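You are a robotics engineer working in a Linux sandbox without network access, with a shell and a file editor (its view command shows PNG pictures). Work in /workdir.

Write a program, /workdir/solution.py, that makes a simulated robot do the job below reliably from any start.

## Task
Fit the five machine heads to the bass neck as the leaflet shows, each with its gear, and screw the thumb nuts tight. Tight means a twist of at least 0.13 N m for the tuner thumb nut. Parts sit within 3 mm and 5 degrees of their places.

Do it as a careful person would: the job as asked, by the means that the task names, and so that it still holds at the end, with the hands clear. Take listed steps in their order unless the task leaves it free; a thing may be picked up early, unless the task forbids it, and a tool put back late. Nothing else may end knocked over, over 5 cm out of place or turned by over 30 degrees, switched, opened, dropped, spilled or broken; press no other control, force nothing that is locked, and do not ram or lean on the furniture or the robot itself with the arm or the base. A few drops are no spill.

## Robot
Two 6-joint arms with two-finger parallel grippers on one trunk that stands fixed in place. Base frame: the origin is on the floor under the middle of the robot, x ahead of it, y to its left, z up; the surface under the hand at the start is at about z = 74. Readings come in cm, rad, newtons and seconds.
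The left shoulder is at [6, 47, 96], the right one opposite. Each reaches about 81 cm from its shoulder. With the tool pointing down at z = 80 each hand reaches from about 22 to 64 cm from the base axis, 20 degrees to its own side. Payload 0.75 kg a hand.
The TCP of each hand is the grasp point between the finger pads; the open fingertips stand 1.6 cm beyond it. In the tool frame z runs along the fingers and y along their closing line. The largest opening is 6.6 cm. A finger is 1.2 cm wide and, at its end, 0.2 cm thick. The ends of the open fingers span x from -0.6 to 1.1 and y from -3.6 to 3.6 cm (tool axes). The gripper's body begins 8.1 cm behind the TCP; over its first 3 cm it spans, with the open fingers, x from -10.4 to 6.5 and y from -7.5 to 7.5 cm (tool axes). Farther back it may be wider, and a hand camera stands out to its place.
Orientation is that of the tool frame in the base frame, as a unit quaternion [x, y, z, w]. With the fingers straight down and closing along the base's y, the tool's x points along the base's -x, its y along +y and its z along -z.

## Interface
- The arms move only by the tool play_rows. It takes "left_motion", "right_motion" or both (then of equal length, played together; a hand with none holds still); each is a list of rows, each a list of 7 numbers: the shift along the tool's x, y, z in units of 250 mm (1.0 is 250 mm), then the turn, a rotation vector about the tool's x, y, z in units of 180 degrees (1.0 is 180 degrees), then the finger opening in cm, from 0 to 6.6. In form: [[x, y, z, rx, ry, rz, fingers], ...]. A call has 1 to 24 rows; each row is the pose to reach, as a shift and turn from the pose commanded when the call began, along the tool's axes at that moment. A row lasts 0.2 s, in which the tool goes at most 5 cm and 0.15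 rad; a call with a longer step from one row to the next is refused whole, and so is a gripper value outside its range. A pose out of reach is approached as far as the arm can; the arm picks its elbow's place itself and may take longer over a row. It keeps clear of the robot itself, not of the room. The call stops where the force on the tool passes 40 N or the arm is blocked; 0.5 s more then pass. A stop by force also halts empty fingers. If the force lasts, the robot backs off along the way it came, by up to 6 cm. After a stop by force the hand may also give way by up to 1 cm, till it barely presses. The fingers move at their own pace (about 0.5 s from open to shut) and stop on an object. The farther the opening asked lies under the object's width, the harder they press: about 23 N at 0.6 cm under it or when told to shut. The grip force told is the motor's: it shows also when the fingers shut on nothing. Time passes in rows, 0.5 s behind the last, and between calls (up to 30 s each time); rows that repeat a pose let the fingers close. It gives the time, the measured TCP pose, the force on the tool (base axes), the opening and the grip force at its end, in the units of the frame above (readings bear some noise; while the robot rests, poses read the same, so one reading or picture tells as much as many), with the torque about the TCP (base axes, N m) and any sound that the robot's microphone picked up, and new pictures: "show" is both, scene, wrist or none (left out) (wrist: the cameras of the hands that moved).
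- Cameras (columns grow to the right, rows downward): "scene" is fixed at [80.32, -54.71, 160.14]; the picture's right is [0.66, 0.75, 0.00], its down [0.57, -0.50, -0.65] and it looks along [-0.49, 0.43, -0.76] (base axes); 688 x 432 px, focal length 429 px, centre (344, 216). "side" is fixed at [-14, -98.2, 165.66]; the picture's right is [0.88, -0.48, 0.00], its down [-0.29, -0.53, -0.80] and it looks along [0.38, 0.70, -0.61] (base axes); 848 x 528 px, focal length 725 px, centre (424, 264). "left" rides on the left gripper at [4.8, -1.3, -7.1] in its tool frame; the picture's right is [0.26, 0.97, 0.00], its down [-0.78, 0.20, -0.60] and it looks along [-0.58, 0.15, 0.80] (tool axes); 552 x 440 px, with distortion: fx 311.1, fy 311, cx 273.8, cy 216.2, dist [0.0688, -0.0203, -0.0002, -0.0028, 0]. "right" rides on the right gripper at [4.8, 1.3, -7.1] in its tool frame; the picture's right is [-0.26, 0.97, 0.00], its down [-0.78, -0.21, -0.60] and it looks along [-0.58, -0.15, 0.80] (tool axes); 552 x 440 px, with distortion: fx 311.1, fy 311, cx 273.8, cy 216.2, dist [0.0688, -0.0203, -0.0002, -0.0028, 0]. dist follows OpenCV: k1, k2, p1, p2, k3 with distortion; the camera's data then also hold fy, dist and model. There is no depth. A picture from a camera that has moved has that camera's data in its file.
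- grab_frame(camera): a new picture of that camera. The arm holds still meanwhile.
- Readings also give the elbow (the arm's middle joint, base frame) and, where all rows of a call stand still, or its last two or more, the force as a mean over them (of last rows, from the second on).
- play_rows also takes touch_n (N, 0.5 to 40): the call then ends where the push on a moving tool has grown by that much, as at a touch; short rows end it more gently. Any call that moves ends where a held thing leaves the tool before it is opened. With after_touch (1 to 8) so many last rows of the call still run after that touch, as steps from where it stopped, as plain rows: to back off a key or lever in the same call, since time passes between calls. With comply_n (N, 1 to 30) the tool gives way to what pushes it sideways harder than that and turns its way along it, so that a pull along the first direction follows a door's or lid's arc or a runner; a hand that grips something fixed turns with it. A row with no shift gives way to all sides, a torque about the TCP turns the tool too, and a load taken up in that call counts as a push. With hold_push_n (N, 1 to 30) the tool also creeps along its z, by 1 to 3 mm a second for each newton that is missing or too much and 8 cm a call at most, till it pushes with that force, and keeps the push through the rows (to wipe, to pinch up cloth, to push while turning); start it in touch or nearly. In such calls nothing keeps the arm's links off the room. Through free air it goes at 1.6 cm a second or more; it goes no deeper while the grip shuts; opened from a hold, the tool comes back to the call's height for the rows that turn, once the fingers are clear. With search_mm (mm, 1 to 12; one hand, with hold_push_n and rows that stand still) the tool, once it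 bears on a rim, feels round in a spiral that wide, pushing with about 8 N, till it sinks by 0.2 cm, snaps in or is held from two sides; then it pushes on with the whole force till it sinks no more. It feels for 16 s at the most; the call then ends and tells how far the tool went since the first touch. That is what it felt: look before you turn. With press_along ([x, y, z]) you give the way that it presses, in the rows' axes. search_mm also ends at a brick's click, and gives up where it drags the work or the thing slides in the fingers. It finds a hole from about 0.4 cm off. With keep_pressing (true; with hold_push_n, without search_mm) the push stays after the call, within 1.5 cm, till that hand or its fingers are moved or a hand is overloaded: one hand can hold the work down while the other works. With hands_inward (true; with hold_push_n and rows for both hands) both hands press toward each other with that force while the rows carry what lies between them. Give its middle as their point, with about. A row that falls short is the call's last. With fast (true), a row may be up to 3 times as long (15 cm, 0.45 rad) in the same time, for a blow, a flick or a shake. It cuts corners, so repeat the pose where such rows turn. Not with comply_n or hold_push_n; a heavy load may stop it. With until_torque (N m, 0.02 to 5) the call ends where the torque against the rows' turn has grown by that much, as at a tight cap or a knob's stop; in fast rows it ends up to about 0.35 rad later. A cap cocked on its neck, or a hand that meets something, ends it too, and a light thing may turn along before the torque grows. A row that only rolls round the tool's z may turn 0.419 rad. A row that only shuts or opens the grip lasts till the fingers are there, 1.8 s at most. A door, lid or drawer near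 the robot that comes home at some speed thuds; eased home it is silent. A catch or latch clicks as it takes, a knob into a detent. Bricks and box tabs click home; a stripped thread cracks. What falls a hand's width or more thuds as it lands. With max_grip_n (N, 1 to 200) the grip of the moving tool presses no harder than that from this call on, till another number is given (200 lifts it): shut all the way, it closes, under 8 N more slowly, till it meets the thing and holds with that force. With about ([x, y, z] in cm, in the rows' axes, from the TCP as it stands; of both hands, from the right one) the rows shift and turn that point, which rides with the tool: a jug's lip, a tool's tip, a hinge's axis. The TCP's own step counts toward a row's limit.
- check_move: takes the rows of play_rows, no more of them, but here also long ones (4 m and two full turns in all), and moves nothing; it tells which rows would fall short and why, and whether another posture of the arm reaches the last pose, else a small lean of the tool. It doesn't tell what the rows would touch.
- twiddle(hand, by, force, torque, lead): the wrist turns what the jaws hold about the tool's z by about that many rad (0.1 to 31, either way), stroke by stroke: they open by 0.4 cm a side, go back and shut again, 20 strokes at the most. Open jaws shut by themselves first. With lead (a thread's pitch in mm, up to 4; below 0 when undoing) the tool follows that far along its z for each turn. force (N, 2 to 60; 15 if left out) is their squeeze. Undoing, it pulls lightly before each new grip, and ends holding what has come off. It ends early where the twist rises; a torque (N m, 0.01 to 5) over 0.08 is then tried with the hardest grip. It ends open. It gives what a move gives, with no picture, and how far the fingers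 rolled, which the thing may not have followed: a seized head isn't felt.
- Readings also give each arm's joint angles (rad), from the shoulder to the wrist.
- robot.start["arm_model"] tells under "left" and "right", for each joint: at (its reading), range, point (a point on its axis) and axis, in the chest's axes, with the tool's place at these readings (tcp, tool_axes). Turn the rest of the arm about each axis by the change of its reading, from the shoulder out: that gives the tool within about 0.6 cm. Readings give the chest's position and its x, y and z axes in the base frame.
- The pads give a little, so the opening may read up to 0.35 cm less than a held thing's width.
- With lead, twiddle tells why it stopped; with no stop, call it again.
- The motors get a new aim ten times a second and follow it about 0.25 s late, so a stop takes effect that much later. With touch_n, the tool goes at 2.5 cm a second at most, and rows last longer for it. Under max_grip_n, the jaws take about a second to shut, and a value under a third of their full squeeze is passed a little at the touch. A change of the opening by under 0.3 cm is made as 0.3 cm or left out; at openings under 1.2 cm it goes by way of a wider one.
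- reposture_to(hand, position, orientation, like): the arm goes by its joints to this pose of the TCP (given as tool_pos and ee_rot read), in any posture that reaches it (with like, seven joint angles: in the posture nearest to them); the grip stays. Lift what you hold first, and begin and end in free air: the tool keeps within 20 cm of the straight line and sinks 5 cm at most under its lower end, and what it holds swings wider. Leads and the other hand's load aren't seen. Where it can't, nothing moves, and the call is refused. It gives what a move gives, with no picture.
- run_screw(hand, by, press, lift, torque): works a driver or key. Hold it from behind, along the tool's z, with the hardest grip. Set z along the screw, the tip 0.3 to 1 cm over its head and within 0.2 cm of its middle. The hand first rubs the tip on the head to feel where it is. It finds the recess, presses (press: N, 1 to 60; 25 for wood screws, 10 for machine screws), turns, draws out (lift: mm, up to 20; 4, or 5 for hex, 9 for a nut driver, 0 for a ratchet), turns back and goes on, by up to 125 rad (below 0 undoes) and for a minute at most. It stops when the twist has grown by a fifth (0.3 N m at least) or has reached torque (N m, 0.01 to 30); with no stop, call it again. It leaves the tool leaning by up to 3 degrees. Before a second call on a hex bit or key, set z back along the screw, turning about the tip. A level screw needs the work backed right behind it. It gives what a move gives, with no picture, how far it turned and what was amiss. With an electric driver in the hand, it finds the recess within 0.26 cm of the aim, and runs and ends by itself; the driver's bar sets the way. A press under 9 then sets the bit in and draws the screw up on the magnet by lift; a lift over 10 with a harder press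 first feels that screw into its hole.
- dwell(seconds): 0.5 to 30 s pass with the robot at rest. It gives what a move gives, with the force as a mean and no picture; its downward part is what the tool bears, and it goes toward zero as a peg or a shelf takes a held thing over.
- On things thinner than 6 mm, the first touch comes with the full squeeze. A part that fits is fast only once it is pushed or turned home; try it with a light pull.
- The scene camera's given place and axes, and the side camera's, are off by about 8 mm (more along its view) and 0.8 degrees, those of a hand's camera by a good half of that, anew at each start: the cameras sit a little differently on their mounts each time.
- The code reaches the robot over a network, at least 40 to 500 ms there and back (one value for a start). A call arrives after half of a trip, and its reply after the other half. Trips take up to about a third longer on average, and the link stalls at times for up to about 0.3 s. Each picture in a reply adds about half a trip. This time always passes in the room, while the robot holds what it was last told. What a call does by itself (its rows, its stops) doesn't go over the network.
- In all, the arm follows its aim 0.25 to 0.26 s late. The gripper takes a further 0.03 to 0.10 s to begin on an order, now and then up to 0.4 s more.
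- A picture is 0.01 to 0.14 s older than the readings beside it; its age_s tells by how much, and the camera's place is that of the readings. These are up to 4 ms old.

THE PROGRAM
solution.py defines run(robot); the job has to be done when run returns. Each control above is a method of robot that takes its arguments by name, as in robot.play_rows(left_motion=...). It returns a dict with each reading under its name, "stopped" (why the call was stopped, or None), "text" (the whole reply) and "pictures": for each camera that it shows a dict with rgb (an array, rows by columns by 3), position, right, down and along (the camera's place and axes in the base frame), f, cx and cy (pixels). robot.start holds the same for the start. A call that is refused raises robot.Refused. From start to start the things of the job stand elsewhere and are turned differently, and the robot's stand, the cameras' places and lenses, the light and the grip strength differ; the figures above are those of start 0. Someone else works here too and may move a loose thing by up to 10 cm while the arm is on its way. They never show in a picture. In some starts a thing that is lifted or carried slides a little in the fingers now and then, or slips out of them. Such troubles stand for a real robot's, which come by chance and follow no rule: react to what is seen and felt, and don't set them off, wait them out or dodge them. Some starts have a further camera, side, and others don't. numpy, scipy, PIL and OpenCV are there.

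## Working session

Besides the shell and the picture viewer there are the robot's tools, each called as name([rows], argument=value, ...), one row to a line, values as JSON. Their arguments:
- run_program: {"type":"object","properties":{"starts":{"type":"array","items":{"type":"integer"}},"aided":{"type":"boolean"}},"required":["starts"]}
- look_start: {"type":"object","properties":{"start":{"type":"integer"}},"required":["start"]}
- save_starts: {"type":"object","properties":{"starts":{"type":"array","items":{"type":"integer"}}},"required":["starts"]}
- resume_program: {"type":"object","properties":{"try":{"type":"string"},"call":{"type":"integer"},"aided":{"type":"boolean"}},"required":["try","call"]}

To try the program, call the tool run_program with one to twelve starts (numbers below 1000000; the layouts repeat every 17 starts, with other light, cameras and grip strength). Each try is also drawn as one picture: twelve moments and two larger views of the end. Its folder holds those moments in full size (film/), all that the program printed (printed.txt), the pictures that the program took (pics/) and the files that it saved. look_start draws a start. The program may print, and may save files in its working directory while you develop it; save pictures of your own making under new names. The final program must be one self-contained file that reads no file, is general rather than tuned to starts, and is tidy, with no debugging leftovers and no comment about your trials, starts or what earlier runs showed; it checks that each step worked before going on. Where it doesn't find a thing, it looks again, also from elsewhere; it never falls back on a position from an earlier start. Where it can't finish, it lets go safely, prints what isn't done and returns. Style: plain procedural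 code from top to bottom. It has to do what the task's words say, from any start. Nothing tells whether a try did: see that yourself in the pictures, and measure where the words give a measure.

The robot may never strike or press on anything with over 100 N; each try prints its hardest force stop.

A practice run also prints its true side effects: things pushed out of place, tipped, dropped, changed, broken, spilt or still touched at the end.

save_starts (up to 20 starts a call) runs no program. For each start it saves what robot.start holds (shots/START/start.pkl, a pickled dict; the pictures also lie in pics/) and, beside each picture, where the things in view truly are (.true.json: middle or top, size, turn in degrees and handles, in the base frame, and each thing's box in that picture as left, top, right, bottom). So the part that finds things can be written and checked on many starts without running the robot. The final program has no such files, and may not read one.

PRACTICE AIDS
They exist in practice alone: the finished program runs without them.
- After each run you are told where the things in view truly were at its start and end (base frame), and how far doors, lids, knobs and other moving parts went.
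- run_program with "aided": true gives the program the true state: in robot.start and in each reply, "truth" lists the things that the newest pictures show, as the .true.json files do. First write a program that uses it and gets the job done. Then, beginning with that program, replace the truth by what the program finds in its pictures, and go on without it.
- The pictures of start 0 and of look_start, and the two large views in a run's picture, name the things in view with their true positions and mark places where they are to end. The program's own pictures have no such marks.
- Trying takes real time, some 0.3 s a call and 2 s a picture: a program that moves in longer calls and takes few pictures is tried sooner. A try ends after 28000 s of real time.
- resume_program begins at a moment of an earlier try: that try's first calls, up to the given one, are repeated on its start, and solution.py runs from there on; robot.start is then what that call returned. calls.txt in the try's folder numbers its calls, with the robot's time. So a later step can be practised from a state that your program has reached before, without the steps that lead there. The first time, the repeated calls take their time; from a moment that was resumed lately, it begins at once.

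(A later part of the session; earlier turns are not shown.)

run_program(starts=[300,301,302,303,304,305,306,307,308,309,310,311])

```text
start 300: the program ran to its end; ended at 3797 s after 1729 calls; force stops 0; side effects: none; picture: runs/059_start300/film.png
truly, at the start (base frame, cm): machine head middle [58.3, 38.5, 75.0], turned -142.0 degrees; tuner gear middle [41.9, -21.0, 76.4], turned -90.0 degrees; machine head middle [56.2, 20.6, 76.5], turned 131.0 degrees; tuner gear middle [41.9, -26.6, 76.4], turned -90.0 degrees; machine head middle [36.1, 2.7, 76.5], turned 42.0 degrees; tuner gear middle [41.9, -32.2, 76.4], turned -90.0 degrees; machine head middle [48.7, 37.4, 75.8], turned 164.0 degrees; tuner gear middle [41.9, -37.8, 76.4], turned -90.0 degrees; machine head middle [35.4, 15.1, 76.5], turned 176.0 degrees; tuner gear middle [41.9, -43.4, 76.4], turned -90.0 degrees; tuner thumb nut middle [41.1, -11.7, 75.8], turned 43.0 degrees; tuner thumb nut middle [46.5, -29.1, 75.8], turned 78.0 degrees; tuner thumb nut middle [58.3, -18.1, 75.8], turned 56.0 degrees; tuner thumb nut middle [31.9, -24.1, 75.8], turned 167.0 degrees; tuner thumb nut middle [45.7, -42.8, 75.8], turned -156.0 degrees; neck work board middle [48.1, -17.5, 76.3], turned -90.0 degrees
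truly, at the end (base frame, cm): machine head middle [47.4, -8.6, 78.4], turned -93.0 degrees; tuner gear middle [54.3, 0.1, 79.7], turned -172.0 degrees; machine head middle [57.1, 1.0, 78.4], turned 88.0 degrees; tuner gear middle [54.3, -5.6, 79.7], turned 164.0 degrees; machine head middle [47.5, -2.7, 78.4], turned -93.0 degrees; tuner gear middle [50.2, -7.7, 79.7], turned 89.0 degrees; machine head middle [57.1, -4.8, 78.4], turned 87.0 degrees; tuner gear middle [50.2, -1.8, 79.7], turned 9.0 degrees; machine head middle [47.5, 3.0, 78.4], turned -94.0 degrees; tuner gear middle [50.3, 3.9, 79.7], turned 25.0 degrees; tuner thumb nut middle [54.3, 0.1, 80.6], turned 92.0 degrees; tuner thumb nut middle [50.2, -7.7, 80.6], turned 104.0 degrees; tuner thumb nut middle [54.3, -5.6, 80.6], turned 82.0 degrees; tuner thumb nut middle [50.2, -1.8, 80.6], turned -154.0 degrees; tuner thumb nut middle [50.2, 3.9, 80.6], turned -139.0 degrees; bass neck middle [51.9, -30.7, 77.9], turned -90.0 degrees
Trying again: the machine head sits too crooked in the fingers
Trying again: the machine head sits too crooked in the fingers
Trying again: the machine head sits too crooked in the fingers
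Trying again: no machine head lies where one was seen
Trying again: the machine head sits too crooked in the fingers
Trying again: the machine head sits too crooked in the fingers
Trying again: the machine head doesn't sit right
The thumb nut at hole 1 is tight: 0.24 N m.
The thumb nut at hole 2 is tight: 0.25 N m.
The thumb nut at hole 3 is tight: 0.29 N m.
Trying again: no thumb nut lies where one was seen
The thumb nut at hole 4 is tight: 0.23 N m.
Trying again: the thumb nut isn't between the fingers
Trying again: no thumb nut lies where one was seen
The thumb nut at hole 5 is tight: 0.27 N m.
All five machine heads are on, each with its gear and a tight thumb nut.

start 301: the program ran to its end; ended at 4202 s after 1971 calls; force stops 0; side effects: none; picture: runs/059_start301/film.png
truly, at the start (base frame, cm): machine head middle [69.2, 42.3, 75.2], turned 17.0 degrees; tuner gear middle [51.9, -21.0, 76.4], turned -90.0 degrees; machine head middle [48.4, 9.7, 76.5], turned 156.0 degrees; tuner gear middle [51.9, -26.6, 76.4], turned -90.0 degrees; machine head middle [39.7, 15.3, 75.8], turned 133.0 degrees; tuner gear middle [51.9, -32.2, 76.4], turned -90.0 degrees; machine head middle [52.9, 37.4, 75.2], turned 47.0 degrees; tuner gear middle [51.9, -37.8, 76.4], turned -90.0 degrees; machine head middle [43.4, 25.4, 75.7], turned 58.0 degrees; tuner gear middle [51.9, -43.4, 76.4], turned -90.0 degrees; tuner thumb nut middle [41.8, -30.8, 75.8], turned -133.0 degrees; tuner thumb nut middle [68.3, -12.0, 75.8], turned 106.0 degrees; tuner thumb nut middle [55.8, -23.3, 75.8], turned -131.0 degrees; tuner thumb nut middle [42.6, -35.2, 75.8], turned -13.0 degrees; tuner thumb nut middle [44.7, -48.7, 75.8], turned -107.0 degrees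; bass neck middle [61.8, -30.9, 77.9], turned -90.0 degrees
truly, at the end (base frame, cm): machine head middle [57.5, -2.8, 78.4], turned -93.0 degrees; tuner gear middle [64.4, 0.0, 79.7], turned -111.0 degrees; machine head middle [57.5, 2.9, 78.4], turned -93.0 degrees; tuner gear middle [60.2, -1.9, 79.7], turned 40.0 degrees; machine head middle [67.1, -4.8, 78.4], turned 88.0 degrees; tuner gear middle [64.4, -5.8, 79.7], turned -162.0 degrees; machine head middle [57.4, -8.7, 78.4], turned -93.0 degrees; tuner gear middle [60.2, -7.7, 79.7], turned 29.0 degrees; machine head middle [67.1, 1.0, 78.4], turned 87.0 degrees; tuner gear middle [60.3, 3.9, 79.7], turned -139.0 degrees; tuner thumb nut middle [60.2, -7.8, 80.6], turned 74.0 degrees; tuner thumb nut middle [64.3, 0.0, 80.6], turned 87.0 degrees; tuner thumb nut middle [64.3, -5.8, 80.6], turned -104.0 degrees; tuner thumb nut middle [60.2, -1.9, 80.6], turned -148.0 degrees; tuner thumb nut middle [60.2, 3.9, 80.6], turned -47.0 degrees; bass neck middle [61.9, -30.8, 77.9], turned -90.0 degrees
Trying again: the machine head sits too crooked in the fingers
Trying again: the machine head sits too crooked in the fingers
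Trying again: the machine head has slipped in the fingers
Trying again: the machine head doesn't go in
Trying again: the right hand was stopped: stopped in row 5 (right hand): the held thing left the tool; the commanded pose is now the measured one
The thumb nut at hole 1 is tight: 0.27 N m.
The thumb nut at hole 2 is tight: 0.29 N m.
The thumb nut at hole 3 is tight: 0.25 N m.
The thumb nut at hole 4 is tight: 0.31 N m.
The thumb nut at hole 5 is tight: 0.27 N m.
All five machine heads are on, each with its gear and a tight thumb nut.

start 302: the program ran to its end; ended at 6530 s after 2472 calls; force stops 0; side effects: none; picture: runs/059_start302/film.png
truly, at the start (base frame, cm): machine head middle [58.4, 49.4, 75.5], turned -7.0 degrees; tuner gear middle [36.9, -6.0, 76.4], turned -90.0 degrees; machine head middle [44.8, 42.6, 76.3], turned 160.0 degrees; tuner gear middle [36.9, -11.6, 76.4], turned -90.0 degrees; machine head middle [52.2, 28.9, 77.6], turned 94.0 degrees; tuner gear middle [36.9, -17.2, 76.4], turned -90.0 degrees; machine head middle [43.8, 54.3, 75.2], turned 22.0 degrees; tuner gear middle [36.9, -22.8, 76.4], turned -90.0 degrees; machine head middle [34.4, 27.8, 76.5], turned 58.0 degrees; tuner gear middle [36.9, -28.4, 76.4], turned -90.0 degrees; tuner thumb nut middle [56.0, -7.9, 75.8], turned 78.0 degrees; tuner thumb nut middle [31.6, 2.8, 75.8], turned -145.0 degrees; tuner thumb nut middle [27.3, -19.5, 75.8], turned -148.0 degrees; tuner thumb nut middle [53.8, -0.9, 75.8], turned 148.0 degrees; tuner thumb nut middle [27.9, -28.9, 75.8], turned -15.0 degrees; bass neck middle [46.8, -15.9, 77.9], turned -90.0 degrees
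truly, at the end (base frame, cm): machine head middle [42.4, 17.6, 78.4], turned -90.0 degrees; tuner gear middle [49.3, 14.9, 79.7], turned -115.0 degrees; machine head middle [42.4, 6.2, 78.4], turned -92.0 degrees; tuner gear middle [49.3, 9.1, 79.7], turned -121.0 degrees; machine head middle [52.0, 15.8, 78.4], turned 87.0 degrees; tuner gear middle [45.1, 7.1, 79.7], turned 156.0 degrees; machine head middle [42.4, 11.8, 78.4], turned -90.0 degrees; tuner gear middle [45.1, 12.9, 79.7], turned -79.0 degrees; machine head middle [52.0, 10.0, 78.4], turned 88.0 degrees; tuner gear middle [45.1, 18.6, 79.7], turned -19.0 degrees; tuner thumb nut middle [49.3, 9.1, 80.6], turned 167.0 degrees; tuner thumb nut middle [49.3, 14.9, 80.6], turned 50.0 degrees; tuner thumb nut middle [50.6, 0.1, 76.1], turned -83.0 degrees; tuner thumb nut middle [27.9, -28.9, 75.8], turned -15.0 degrees; bass neck middle [46.9, -15.9, 77.9], turned -90.0 degrees
Trying again: the fingers missed the machine head
Trying again: no machine head lies where one was seen
Trying again: the left hand was stopped: stopped in row 10 (left hand): the held thing left the tool; the commanded pose is now the measured one
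Trying again: no machine head lies where one was seen
Trying again: the right hand was stopped: stopped in row 5 (right hand): the held thing left the tool; the commanded pose is now the measured one
The thumb nut at hole 1 is tight: 0.33 N m.
The thumb nut at hole 2 is tight: 0.31 N m.
The thumb nut at hole 3 is tight: 0.36 N m.
Trying again: no thumb nut lies where one was seen
Trying again: the thumb nut can't be pushed anywhere
Trying again: the thumb nut can't be pushed anywhere
Trying again: the thumb nut can't be pushed anywhere
Trying again: the thumb nut can't be pushed anywhere
Trying again: the thumb nut can't be pushed anywhere
Trying again: the thumb nut can't be pushed anywhere
Trying again: no machine head lies where one was seen
Trying again: the gear has slipped in the fingers
Trying again: no gear lies where one was seen
Trying again: no gear lies where one was seen
Trying again: no gear lies where one was seen
Trying again: no gear lies where one was seen
Trying again: no gear lies where one was seen
Trying again: no gear lies where one was seen
Trying again: no gear lies where one was seen
Trying again: no gear lies where one was seen
Trying again: no gear lies where one was seen
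Trying again: no gear lies where one was seen
Trying again: no gear lies where one was seen
Trying again: no gear lies where one was seen
Trying again: no gear lies where one was seen
Trying again: no gear lies where one was seen
Trying again: no gear lies where one was seen
Trying again: no gear lies where one was seen
Trying again: no gear lies where one was seen
Trying again: no gear lies where one was seen
Trying again: no gear lies where one was seen
Trying again: no gear lies where one was seen
Giving up: the gear for hole 4 can't be fitted
Not done at hole 4: no gear, no thumb nut
Not done at hole 5: no thumb nut

start 303: the program ran to its end; ended at 3212 s after 1475 calls; force stops 0; side effects: none; picture: runs/059_start303/film.png
truly, at the start (base frame, cm): machine head middle [31.0, 34.3, 75.8], turned -95.0 degrees; tuner gear middle [41.9, -16.0, 76.4], turned -90.0 degrees; machine head middle [61.6, 26.3, 77.6], turned -114.0 degrees; tuner gear middle [41.9, -21.6, 76.4], turned -90.0 degrees; machine head middle [37.1, 13.2, 76.5], turned -155.0 degrees; tuner gear middle [41.9, -27.2, 76.4], turned -90.0 degrees; machine head middle [43.9, 39.9, 77.2], turned -84.0 degrees; tuner gear middle [41.9, -32.8, 76.4], turned -90.0 degrees; machine head middle [46.9, 25.5, 77.6], turned 177.0 degrees; tuner gear middle [41.9, -38.4, 76.4], turned -90.0 degrees; tuner thumb nut middle [59.1, -7.3, 75.8], turned -16.0 degrees; tuner thumb nut middle [29.7, -14.2, 74.5], turned 38.0 degrees; tuner thumb nut middle [45.7, -16.1, 75.8], turned -14.0 degrees; tuner thumb nut middle [34.4, -11.9, 75.8], turned -94.0 degrees; tuner thumb nut middle [31.6, -39.9, 75.8], turned -153.0 degrees; neck work board middle [48.1, -12.5, 76.3],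 turned -90.0 degrees
truly, at the end (base frame, cm): machine head middle [47.5, 1.9, 78.4], turned -94.0 degrees; tuner gear middle [54.4, 4.8, 79.7], turned -146.0 degrees; machine head middle [57.1, -0.1, 78.4], turned 87.0 degrees; tuner gear middle [54.3, -1.0, 79.7], turned -131.0 degrees; machine head middle [47.5, -3.9, 78.4], turned -94.0 degrees; tuner gear middle [50.2, -3.1, 79.7], turned 23.0 degrees; machine head middle [47.5, 7.7, 78.4], turned -94.0 degrees; tuner gear middle [50.2, 2.7, 79.7], turned 119.0 degrees; machine head middle [57.1, 5.7, 78.4], turned 86.0 degrees; tuner gear middle [50.3, 8.6, 79.7], turned 46.0 degrees; tuner thumb nut middle [54.3, 4.8, 80.6], turned -154.0 degrees; tuner thumb nut middle [50.2, 2.8, 80.6], turned 66.0 degrees; tuner thumb nut middle [54.3, -1.0, 80.6], turned 2.0 degrees; tuner thumb nut middle [50.2, -3.0, 80.6], turned -82.0 degrees; tuner thumb nut middle [50.3, 8.6, 80.6], turned 133.0 degrees; bass neck middle [51.9, -26.0, 77.9], turned -90.0 degrees
Trying again: the machine head sits too crooked in the fingers
Trying again: the machine head doesn't go in
The thumb nut at hole 1 is tight: 0.21 N m.
Trying again: no thumb nut lies where one was seen
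The thumb nut at hole 2 is tight: 0.20 N m.
The thumb nut at hole 3 is tight: 0.25 N m.
The thumb nut at hole 4 is tight: 0.28 N m.
The thumb nut at hole 5 is tight: 0.25 N m.
All five machine heads are on, each with its gear and a tight thumb nut.

start 304: the program ran to its end; ended at 3068 s after 1287 calls; force stops 0; side effects: none; picture: runs/059_start304/film.png
truly, at the start (base frame, cm): machine head middle [55.8, 39.9, 75.2], turned 127.0 degrees; tuner gear middle [41.9, -21.0, 76.4], turned -90.0 degrees; machine head middle [50.3, 25.5, 76.5], turned 13.0 degrees; tuner gear middle [41.9, -26.6, 76.4], turned -90.0 degrees; machine head middle [52.3, 13.0, 76.5], turned -124.0 degrees; tuner gear middle [41.9, -32.2, 76.4], turned -90.0 degrees; machine head middle [44.9, 40.4, 75.2], turned 39.0 degrees; tuner gear middle [41.9, -37.8, 76.4], turned -90.0 degrees; machine head middle [35.5, 14.8, 76.5], turned -112.0 degrees; tuner gear middle [41.9, -43.4, 76.4], turned -90.0 degrees; tuner thumb nut middle [38.1, -12.7, 75.8], turned -115.0 degrees; tuner thumb nut middle [43.2, -10.9, 75.8], turned -131.0 degrees; tuner thumb nut middle [30.3, -37.0, 74.9], turned -136.0 degrees; tuner thumb nut middle [36.5, -40.0, 75.8], turned 8.0 degrees; tuner thumb nut middle [47.4, -48.5, 75.8], turned -2.0 degrees; bass neck middle [51.8, -30.9, 77.9], turned -90.0 degrees
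truly, at the end (base frame, cm): machine head middle [47.5, -2.9, 78.4], turned -93.0 degrees; tuner gear middle [54.4, 0.0, 79.7], turned 43.0 degrees; machine head middle [47.5, -8.7, 78.4], turned -93.0 degrees; tuner gear middle [54.3, -5.8, 79.7], turned 59.0 degrees; machine head middle [57.1, -4.9, 78.4], turned 87.0 degrees; tuner gear middle [50.3, -7.8, 79.7], turned 81.0 degrees; machine head middle [47.5, 2.9, 78.4], turned -94.0 degrees; tuner gear middle [50.3, 3.8, 79.7], turned 148.0 degrees; machine head middle [57.1, 0.9, 78.4], turned 87.0 degrees; tuner gear middle [50.2, -1.9, 79.7], turned -170.0 degrees; tuner thumb nut middle [54.3, 0.0, 80.6], turned -22.0 degrees; tuner thumb nut middle [54.3, -5.8, 80.6], turned -46.0 degrees; tuner thumb nut middle [50.2, -2.0, 80.6], turned 144.0 degrees; tuner thumb nut middle [50.2, -7.8, 80.6], turned 80.0 degrees; tuner thumb nut middle [50.2, 3.8, 80.6], turned 4.0 degrees; bass neck middle [51.9, -30.8, 77.9], turned -90.0 degrees
Trying again: the machine head has slipped in the fingers
Trying again: no machine head lies where one was seen
Trying again: the right hand was stopped: stopped in row 5 (right hand): the held thing left the tool; the commanded pose is now the measured one
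Trying again: no thumb nut lies where one was seen
The thumb nut at hole 1 is tight: 0.24 N m.
The thumb nut at hole 2 is tight: 0.28 N m.
The thumb nut at hole 3 is tight: 0.25 N m.
The thumb nut at hole 4 is tight: 0.31 N m.
The thumb nut at hole 5 is tight: 0.29 N m.
All five machine heads are on, each with its gear and a tight thumb nut.

start 305: the program ran to its end; ended at 3783 s after 1722 calls; force stops 0; side effects: none; picture: runs/059_start305/film.png
truly, at the start (base frame, cm): machine head middle [51.1, 47.6, 75.8], turned 66.0 degrees; tuner gear middle [36.9, -11.0, 76.4], turned -90.0 degrees; machine head middle [49.3, 33.4, 77.6], turned 91.0 degrees; tuner gear middle [36.9, -16.6, 76.4], turned -90.0 degrees; machine head middle [58.6, 20.1, 75.8], turned 30.0 degrees; tuner gear middle [36.9, -22.2, 76.4], turned -90.0 degrees; machine head middle [30.8, 46.1, 75.8], turned 56.0 degrees; tuner gear middle [36.9, -27.8, 76.4], turned -90.0 degrees; machine head middle [24.4, 29.3, 75.8], turned 138.0 degrees; tuner gear middle [36.9, -33.4, 76.4], turned -90.0 degrees; tuner thumb nut middle [40.7, -5.1, 75.8], turned 100.0 degrees; tuner thumb nut middle [34.8, 0.0, 75.8], turned 30.0 degrees; tuner thumb nut middle [26.4, -13.2, 75.8], turned -74.0 degrees; tuner thumb nut middle [28.2, -18.0, 75.8], turned -58.0 degrees; tuner thumb nut middle [32.9, -31.4, 75.8], turned 73.0 degrees; neck work board middle [43.1, -7.5, 76.3], turned -90.0 degrees
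truly, at the end (base frame, cm): machine head middle [42.4, 1.0, 78.4], turned -92.0 degrees; tuner gear middle [49.3, 9.7, 79.7], turned -110.0 degrees; machine head middle [52.0, 10.7, 78.4], turned 87.0 degrees; tuner gear middle [49.3, 4.0, 79.7], turned 88.0 degrees; machine head middle [52.0, 4.9, 78.4], turned 88.0 degrees; tuner gear middle [45.1, 1.9, 79.7], turned 0.0 degrees; machine head middle [42.4, 6.9, 78.4], turned -93.0 degrees; tuner gear middle [45.1, 7.8, 79.7], turned 148.0 degrees; machine head middle [42.4, 12.7, 78.4], turned -94.0 degrees; tuner gear middle [45.2, 13.6, 79.7], turned -26.0 degrees; tuner thumb nut middle [49.3, 9.8, 80.6], turned 87.0 degrees; tuner thumb nut middle [49.3, 4.0, 80.6], turned -84.0 degrees; tuner thumb nut middle [45.2, 7.8, 80.6], turned -67.0 degrees; tuner thumb nut middle [45.1, 2.0, 80.6], turned 90.0 degrees; tuner thumb nut middle [45.2, 13.6, 80.6], turned 112.0 degrees; bass neck middle [46.9, -21.0, 77.9], turned -90.0 degrees
Trying again: the machine head sits too crooked in the fingers
Trying again: no machine head lies where one was seen
Trying again: no gear lies where one was seen
The thumb nut at hole 1 is tight: 0.25 N m.
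The thumb nut at hole 2 is tight: 0.34 N m.
Trying again: the thumb nut isn't between the fingers
Trying again: no thumb nut lies where one was seen
The thumb nut at hole 3 is tight: 0.33 N m.
The thumb nut at hole 4 is tight: 0.35 N m.
The thumb nut at hole 5 is tight: 0.33 N m.
All five machine heads are on, each with its gear and a tight thumb nut.

start 306: the program ran to its end; ended at 2898 s after 1288 calls; force stops 0; side effects: none; picture: runs/059_start306/film.png
truly, at the start (base frame, cm): machine head middle [43.3, 39.9, 75.2], turned 135.0 degrees; tuner gear middle [36.9, -21.0, 76.4], turned -90.0 degrees; machine head middle [50.1, 26.8, 76.5], turned 110.0 degrees; tuner gear middle [36.9, -26.6, 76.4], turned -90.0 degrees; machine head middle [34.9, 2.4, 76.5], turned -120.0 degrees; tuner gear middle [36.9, -32.2, 76.4], turned -90.0 degrees; machine head middle [34.3, 33.2, 75.6], turned -36.0 degrees; tuner gear middle [36.9, -37.8, 76.4], turned -90.0 degrees; machine head middle [37.0, 16.7, 76.5], turned 176.0 degrees; tuner gear middle [36.9, -43.4, 76.4], turned -90.0 degrees; tuner thumb nut middle [36.4, -9.4, 75.8], turned -165.0 degrees; tuner thumb nut middle [53.8, -21.8, 75.8], turned 47.0 degrees; tuner thumb nut middle [29.3, -8.7, 75.8], turned 109.0 degrees; tuner thumb nut middle [43.0, -35.1, 75.8], turned -118.0 degrees; tuner thumb nut middle [43.1, -48.1, 75.8], turned -50.0 degrees; bass neck middle [46.8, -30.9, 77.9], turned -90.0 degrees
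truly, at the end (base frame, cm): machine head middle [42.5, 2.8, 78.4], turned -93.0 degrees; tuner gear middle [49.4, -0.1, 79.7], turned 109.0 degrees; machine head middle [42.4, -8.8, 78.4], turned -93.0 degrees; tuner gear middle [45.2, -2.1, 79.7], turned -179.0 degrees; machine head middle [52.1, 0.8, 78.4], turned 87.0 degrees; tuner gear middle [49.3, -5.9, 79.7], turned -136.0 degrees; machine head middle [42.5, -3.0, 78.4], turned -93.0 degrees; tuner gear middle [45.2, -7.9, 79.7], turned -30.0 degrees; machine head middle [52.1, -5.0, 78.4], turned 87.0 degrees; tuner gear middle [45.2, 3.7, 79.7], turned 124.0 degrees; tuner thumb nut middle [49.3, -0.1, 80.6], turned 160.0 degrees; tuner thumb nut middle [45.2, -7.9, 80.6], turned 41.0 degrees; tuner thumb nut middle [49.3, -5.9, 80.6], turned -101.0 degrees; tuner thumb nut middle [45.2, -2.1, 80.6], turned -101.0 degrees; tuner thumb nut middle [45.2, 3.7, 80.6], turned 39.0 degrees; bass neck middle [46.9, -30.9, 77.9], turned -90.0 degrees
Trying again: the right hand was stopped: stopped in row 5 (right hand): the held thing left the tool; the commanded pose is now the measured one
The thumb nut at hole 1 is tight: 0.27 N m.
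The thumb nut at hole 2 is tight: 0.25 N m.
The thumb nut at hole 3 is tight: 0.23 N m.
The thumb nut at hole 4 is tight: 0.24 N m.
Trying again: the thumb nut no longer lies where it was seen
The thumb nut at hole 5 is tight: 0.26 N m.
All five machine heads are on, each with its gear and a tight thumb nut.

start 307: the program ran to its end; ended at 3144 s after 1356 calls; force stops 0; side effects: none; picture: runs/059_start307/film.png
truly, at the start (base frame, cm): machine head middle [49.2, 39.5, 75.8], turned 169.0 degrees; tuner gear middle [36.9, -16.0, 76.4], turned -90.0 degrees; machine head middle [43.4, 29.1, 76.3], turned 175.0 degrees; tuner gear middle [36.9, -21.6, 76.4], turned -90.0 degrees; machine head middle [34.1, 13.3, 76.5], turned 101.0 degrees; tuner gear middle [36.9, -27.2, 76.4], turned -90.0 degrees; machine head middle [40.0, 38.9, 77.6], turned -88.0 degrees; tuner gear middle [36.9, -32.8, 76.4], turned -90.0 degrees; machine head middle [28.9, 24.8, 76.5], turned -52.0 degrees; tuner gear middle [36.9, -38.4, 76.4], turned -90.0 degrees; tuner thumb nut middle [57.4, -7.6, 75.8], turned 101.0 degrees; tuner thumb nut middle [28.0, -19.4, 75.8], turned -179.0 degrees; tuner thumb nut middle [37.7, -11.6, 75.8], turned 51.0 degrees; tuner thumb nut middle [54.0, -12.9, 75.8], turned -73.0 degrees; tuner thumb nut middle [31.5, -45.9, 75.8], turned 30.0 degrees; bass neck middle [46.8, -25.9, 77.9], turned -90.0 degrees
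truly, at the end (base frame, cm): machine head middle [42.4, 2.0, 78.4], turned -93.0 degrees; tuner gear middle [49.2, 4.9, 79.7], turned -134.0 degrees; machine head middle [52.0, 0.0, 78.4], turned 87.0 degrees; tuner gear middle [49.2, -0.9, 79.7], turned -162.0 degrees; machine head middle [52.0, 5.8, 78.4], turned 87.0 degrees; tuner gear middle [45.1, -2.9, 79.7], turned 61.0 degrees; machine head middle [42.4, 7.9, 78.4], turned -93.0 degrees; tuner gear middle [45.2, 2.9, 79.7], turned -7.0 degrees; machine head middle [42.4, -3.8, 78.4], turned -93.0 degrees; tuner gear middle [45.1, 8.8, 79.7], turned 37.0 degrees; tuner thumb nut middle [49.3, 4.9, 80.6], turned 178.0 degrees; tuner thumb nut middle [45.1, 2.9, 80.6], turned 29.0 degrees; tuner thumb nut middle [49.2, -0.9, 80.6], turned 61.0 degrees; tuner thumb nut middle [45.1, -2.9, 80.6], turned 5.0 degrees; tuner thumb nut middle [45.2, 8.7, 80.6], turned -35.0 degrees; bass neck middle [46.9, -25.8, 77.9], turned -90.0 degrees
Trying again: no hand can get hold of the gear
Trying again: no gear lies where one was seen
Trying again: no gear lies where one was seen
Trying again: no gear lies where one was seen
Trying again: no gear lies where one was seen
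Trying again: no gear lies where one was seen
Trying again: no gear lies where one was seen
The thumb nut at hole 1 is tight: 0.16 N m.
The thumb nut at hole 2 is tight: 0.23 N m.
The thumb nut at hole 3 is tight: 0.22 N m.
The thumb nut at hole 4 is tight: 0.21 N m.
The thumb nut at hole 5 is tight: 0.25 N m.
All five machine heads are on, each with its gear and a tight thumb nut.

start 308: the program ran to its end; ended at 2921 s after 1349 calls; force stops 0; side effects: none; picture: runs/059_start308/film.png
truly, at the start (base frame, cm): machine head middle [54.8, 42.5, 75.2], turned 97.0 degrees; tuner gear middle [41.9, -21.0, 76.4], turned -90.0 degrees; machine head middle [38.0, 14.0, 76.5], turned -95.0 degrees; tuner gear middle [41.9, -26.6, 76.4], turned -90.0 degrees; machine head middle [54.2, 17.0, 76.5], turned -10.0 degrees; tuner gear middle [41.9, -32.2, 76.4], turned -90.0 degrees; machine head middle [37.7, 37.5, 75.8], turned 79.0 degrees; tuner gear middle [41.9, -37.8, 76.4], turned -90.0 degrees; machine head middle [35.8, 6.5, 76.5], turned 160.0 degrees; tuner gear middle [41.9, -43.4, 76.4], turned -90.0 degrees; tuner thumb nut middle [47.5, -17.1, 75.8], turned -91.0 degrees; tuner thumb nut middle [29.7, -26.8, 74.5], turned 162.0 degrees; tuner thumb nut middle [60.1, -23.3, 75.8], turned 166.0 degrees; tuner thumb nut middle [42.5, -13.6, 75.8], turned -162.0 degrees; tuner thumb nut middle [47.7, -46.8, 75.8], turned 28.0 degrees; bass neck middle [51.8, -30.9, 77.9], turned -90.0 degrees
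truly, at the end (base frame, cm): machine head middle [47.4, 2.8, 78.4], turned -94.0 degrees; tuner gear middle [54.3, -0.1, 79.7], turned -133.0 degrees; machine head middle [57.0, -5.0, 78.4], turned 87.0 degrees; tuner gear middle [54.2, -5.9, 79.7], turned -32.0 degrees; machine head middle [47.4, -8.8, 78.4], turned -93.0 degrees; tuner gear middle [50.1, -7.9, 79.7], turned -27.0 degrees; machine head middle [47.4, -3.1, 78.4], turned -91.0 degrees; tuner gear middle [50.1, -2.1, 79.7], turned 127.0 degrees; machine head middle [57.0, 0.8, 78.4], turned 87.0 degrees; tuner gear middle [50.2, 3.7, 79.7], turned 45.0 degrees; tuner thumb nut middle [54.3, -5.9, 80.6], turned -74.0 degrees; tuner thumb nut middle [50.1, -2.1, 80.6], turned -178.0 degrees; tuner thumb nut middle [50.1, -7.9, 80.6], turned 130.0 degrees; tuner thumb nut middle [54.3, -0.1, 80.6], turned 118.0 degrees; tuner thumb nut middle [50.2, 3.7, 80.6], turned 75.0 degrees; bass neck middle [51.9, -30.8, 77.9], turned -90.0 degrees
The thumb nut at hole 1 is tight: 0.22 N m.
The thumb nut at hole 2 is tight: 0.23 N m.
The thumb nut at hole 3 is tight: 0.28 N m.
The thumb nut at hole 4 is tight: 0.30 N m.
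The thumb nut at hole 5 is tight: 0.22 N m.
All five machine heads are on, each with its gear and a tight thumb nut.

start 309: the program ran to its end; ended at 2639 s after 1181 calls; force stops 0; side effects: none; picture: runs/059_start309/film.png
truly, at the start (base frame, cm): machine head middle [59.9, 33.4, 75.1], turned -103.0 degrees; tuner gear middle [41.9, -26.0, 76.4], turned -90.0 degrees; machine head middle [57.4, 18.3, 77.9], turned -90.0 degrees; tuner gear middle [41.9, -31.6, 76.4], turned -90.0 degrees; machine head middle [57.4, 11.1, 77.9], turned -90.0 degrees; tuner gear middle [41.9, -37.2, 76.4], turned -90.0 degrees; machine head middle [39.2, 35.9, 75.2], turned 49.0 degrees; tuner gear middle [41.9, -42.8, 76.4], turned -90.0 degrees; machine head middle [35.9, -10.1, 76.5], turned -151.0 degrees; tuner gear middle [41.9, -48.4, 76.4], turned -90.0 degrees; tuner thumb nut middle [59.7, -29.1, 75.8], turned -138.0 degrees; tuner thumb nut middle [47.6, -28.2, 75.8], turned 107.0 degrees; tuner thumb nut middle [42.2, -17.8, 75.8], turned -64.0 degrees; tuner thumb nut middle [35.7, -45.7, 75.8], turned 98.0 degrees; tuner thumb nut middle [29.5, -39.0, 74.5], turned 42.0 degrees; bass neck middle [51.8, -35.9, 77.9], turned -90.0 degrees
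truly, at the end (base frame, cm): machine head middle [47.4, -7.9, 78.4], turned -93.0 degrees; tuner gear middle [54.4, -5.0, 79.7], turned -41.0 degrees; machine head middle [47.4, -13.6, 78.4], turned -93.0 degrees; tuner gear middle [54.2, -10.8, 79.7], turned -124.0 degrees; machine head middle [57.0, -9.9, 78.4], turned 87.0 degrees; tuner gear middle [50.2, -12.8, 79.7], turned -22.0 degrees; machine head middle [47.5, -2.0, 78.4], turned -94.0 degrees; tuner gear middle [50.2, -7.0, 79.7], turned 27.0 degrees; machine head middle [57.1, -4.1, 78.4], turned 87.0 degrees; tuner gear middle [50.2, -1.1, 79.7], turned 40.0 degrees; tuner thumb nut middle [50.2, -12.7, 80.6], turned 177.0 degrees; tuner thumb nut middle [54.3, -10.8, 80.6], turned 117.0 degrees; tuner thumb nut middle [54.3, -5.0, 80.6], turned -135.0 degrees; tuner thumb nut middle [50.2, -1.1, 80.6], turned 39.0 degrees; tuner thumb nut middle [50.2, -7.0, 80.6], turned -117.0 degrees; bass neck middle [51.9, -35.8, 77.9], turned -90.0 degrees
The thumb nut at hole 1 is tight: 0.29 N m.
The thumb nut at hole 2 is tight: 0.32 N m.
The thumb nut at hole 3 is tight: 0.31 N m.
The thumb nut at hole 4 is tight: 0.30 N m.
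The thumb nut at hole 5 is tight: 0.25 N m.
All five machine heads are on, each with its gear and a tight thumb nut.

start 310: the program ran to its end; ended at 3239 s after 1338 calls; force stops 2, the hardest at 49 N; side effects: none; picture: runs/059_start310/film.png
truly, at the start (base frame, cm): machine head middle [56.4, 47.1, 75.0], turned -118.0 degrees; tuner gear middle [41.9, -11.0, 76.4], turned -90.0 degrees; machine head middle [57.3, 33.3, 77.6], turned 83.0 degrees; tuner gear middle [41.9, -16.6, 76.4], turned -90.0 degrees; machine head middle [34.0, 12.4, 76.5], turned 88.0 degrees; tuner gear middle [41.9, -22.2, 76.4], turned -90.0 degrees; machine head middle [33.0, 42.0, 75.8], turned -131.0 degrees; tuner gear middle [41.9, -27.8, 76.4], turned -90.0 degrees; machine head middle [34.0, 30.4, 76.5], turned 102.0 degrees; tuner gear middle [41.9, -33.4, 76.4], turned -90.0 degrees; tuner thumb nut middle [40.9, -5.1, 75.8], turned -99.0 degrees; tuner thumb nut middle [47.7, -14.9, 75.8], turned 33.0 degrees; tuner thumb nut middle [35.8, -27.0, 75.8], turned 139.0 degrees; tuner thumb nut middle [34.3, 1.0, 75.8], turned -166.0 degrees; tuner thumb nut middle [41.9, -37.7, 75.8], turned 153.0 degrees; bass neck middle [51.8, -20.9, 77.9], turned -90.0 degrees
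truly, at the end (base frame, cm): machine head middle [57.1, 4.8, 78.4], turned 87.0 degrees; tuner gear middle [54.3, 9.7, 79.7], turned -116.0 degrees; machine head middle [57.1, 10.6, 78.4], turned 87.0 degrees; tuner gear middle [54.3, 3.9, 79.7], turned -112.0 degrees; machine head middle [47.4, 1.0, 78.4], turned -93.0 degrees; tuner gear middle [50.2, 13.5, 79.7], turned 160.0 degrees; machine head middle [47.5, 6.7, 78.4], turned -92.0 degrees; tuner gear middle [50.2, 1.8, 79.7], turned 176.0 degrees; machine head middle [47.5, 12.6, 78.4], turned -94.0 degrees; tuner gear middle [50.2, 7.7, 79.7], turned -145.0 degrees; tuner thumb nut middle [54.3, 9.7, 80.6], turned -125.0 degrees; tuner thumb nut middle [50.2, 1.9, 80.6], turned 53.0 degrees; tuner thumb nut middle [50.2, 7.7, 80.6], turned -97.0 degrees; tuner thumb nut middle [54.3, 3.9, 80.6], turned 154.0 degrees; tuner thumb nut middle [50.2, 13.5, 80.6], turned 44.0 degrees; bass neck middle [51.9, -21.1, 77.9], turned -90.0 degrees
Trying again: the machine head sits too crooked in the fingers
Trying again: the left hand was stopped: stopped in row 5 (left hand): the force on the tool passed its limit at 49 N (the readings are from after the stop); the commanded pose is now the measured one
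Trying again: the left hand was stopped: stopped in row 4 (left hand): the force on the tool passed its limit at 41 N (the readings are from after the stop); the commanded pose is now the measured one
Trying again: no gear lies where one was seen
The thumb nut at hole 1 is tight: 0.18 N m.
The thumb nut at hole 2 is tight: 0.19 N m.
The thumb nut at hole 3 is tight: 0.30 N m.
The thumb nut at hole 4 is tight: 0.25 N m.
Trying again: no thumb nut lies where one was seen
The thumb nut at hole 5 is tight: 0.21 N m.
All five machine heads are on, each with its gear and a tight thumb nut.

start 311: the program ran to its end; ended at 3041 s after 1331 calls; force stops 0; side effects: none; picture: runs/059_start311/film.png
truly, at the start (base frame, cm): machine head middle [50.9, 43.9, 75.1], turned -163.0 degrees; tuner gear middle [31.9, -16.0, 76.4], turned -90.0 degrees; machine head middle [36.8, 23.4, 76.5], turned -111.0 degrees; tuner gear middle [31.9, -21.6, 76.4], turned -90.0 degrees; machine head middle [48.3, 23.0, 77.8], turned 135.0 degrees; tuner gear middle [31.9, -27.2, 76.4], turned -90.0 degrees; machine head middle [33.2, 47.3, 75.2], turned 74.0 degrees; tuner gear middle [31.9, -32.8, 76.4], turned -90.0 degrees; machine head middle [22.3, 6.4, 75.8], turned -121.0 degrees; tuner gear middle [31.9, -38.4, 76.4], turned -90.0 degrees; tuner thumb nut middle [27.0, -5.8, 75.8], turned 24.0 degrees; tuner thumb nut middle [36.9, -22.9, 75.8], turned -174.0 degrees; tuner thumb nut middle [47.4, -12.4, 75.8], turned -123.0 degrees; tuner thumb nut middle [26.4, -14.4, 75.8], turned 69.0 degrees; tuner thumb nut middle [28.0, -40.3, 75.8], turned -95.0 degrees; neck work board middle [38.1, -12.5, 76.3], turned -90.0 degrees
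truly, at the end (base frame, cm): machine head middle [37.4, 2.2, 78.4], turned -93.0 degrees; tuner gear middle [40.1, -2.8, 79.7], turned -22.0 degrees; machine head middle [47.0, 0.1, 78.4], turned 87.0 degrees; tuner gear middle [40.1, 3.1, 79.7], turned -115.0 degrees; machine head middle [37.4, -3.6, 78.4], turned -93.0 degrees; tuner gear middle [40.1, 8.9, 79.7], turned 99.0 degrees; machine head middle [37.4, 8.0, 78.4], turned -93.0 degrees; tuner gear middle [44.4, 5.0, 79.7], turned 154.0 degrees; machine head middle [47.0, 6.2, 78.4], turned 92.0 degrees; tuner gear middle [44.3, -0.8, 79.7], turned -178.0 degrees; tuner thumb nut middle [44.2, -0.8, 80.6], turned -157.0 degrees; tuner thumb nut middle [40.1, 3.1, 80.6], turned -132.0 degrees; tuner thumb nut middle [44.3, 5.0, 80.6], turned -6.0 degrees; tuner thumb nut middle [40.1, -2.7, 80.6], turned 0.0 degrees; tuner thumb nut middle [40.1, 8.9, 80.6], turned -163.0 degrees; bass neck middle [41.8, -25.7, 77.9], turned -90.0 degrees
Trying again: no gear lies where one was seen
The thumb nut at hole 1 is tight: 0.27 N m.
The thumb nut at hole 2 is tight: 0.21 N m.
The thumb nut at hole 3 is tight: 0.21 N m.
The thumb nut at hole 4 is tight: 0.20 N m.
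The thumb nut at hole 5 is tight: 0.29 N m.
All five machine heads are on, each with its gear and a tight thumb nut.
```

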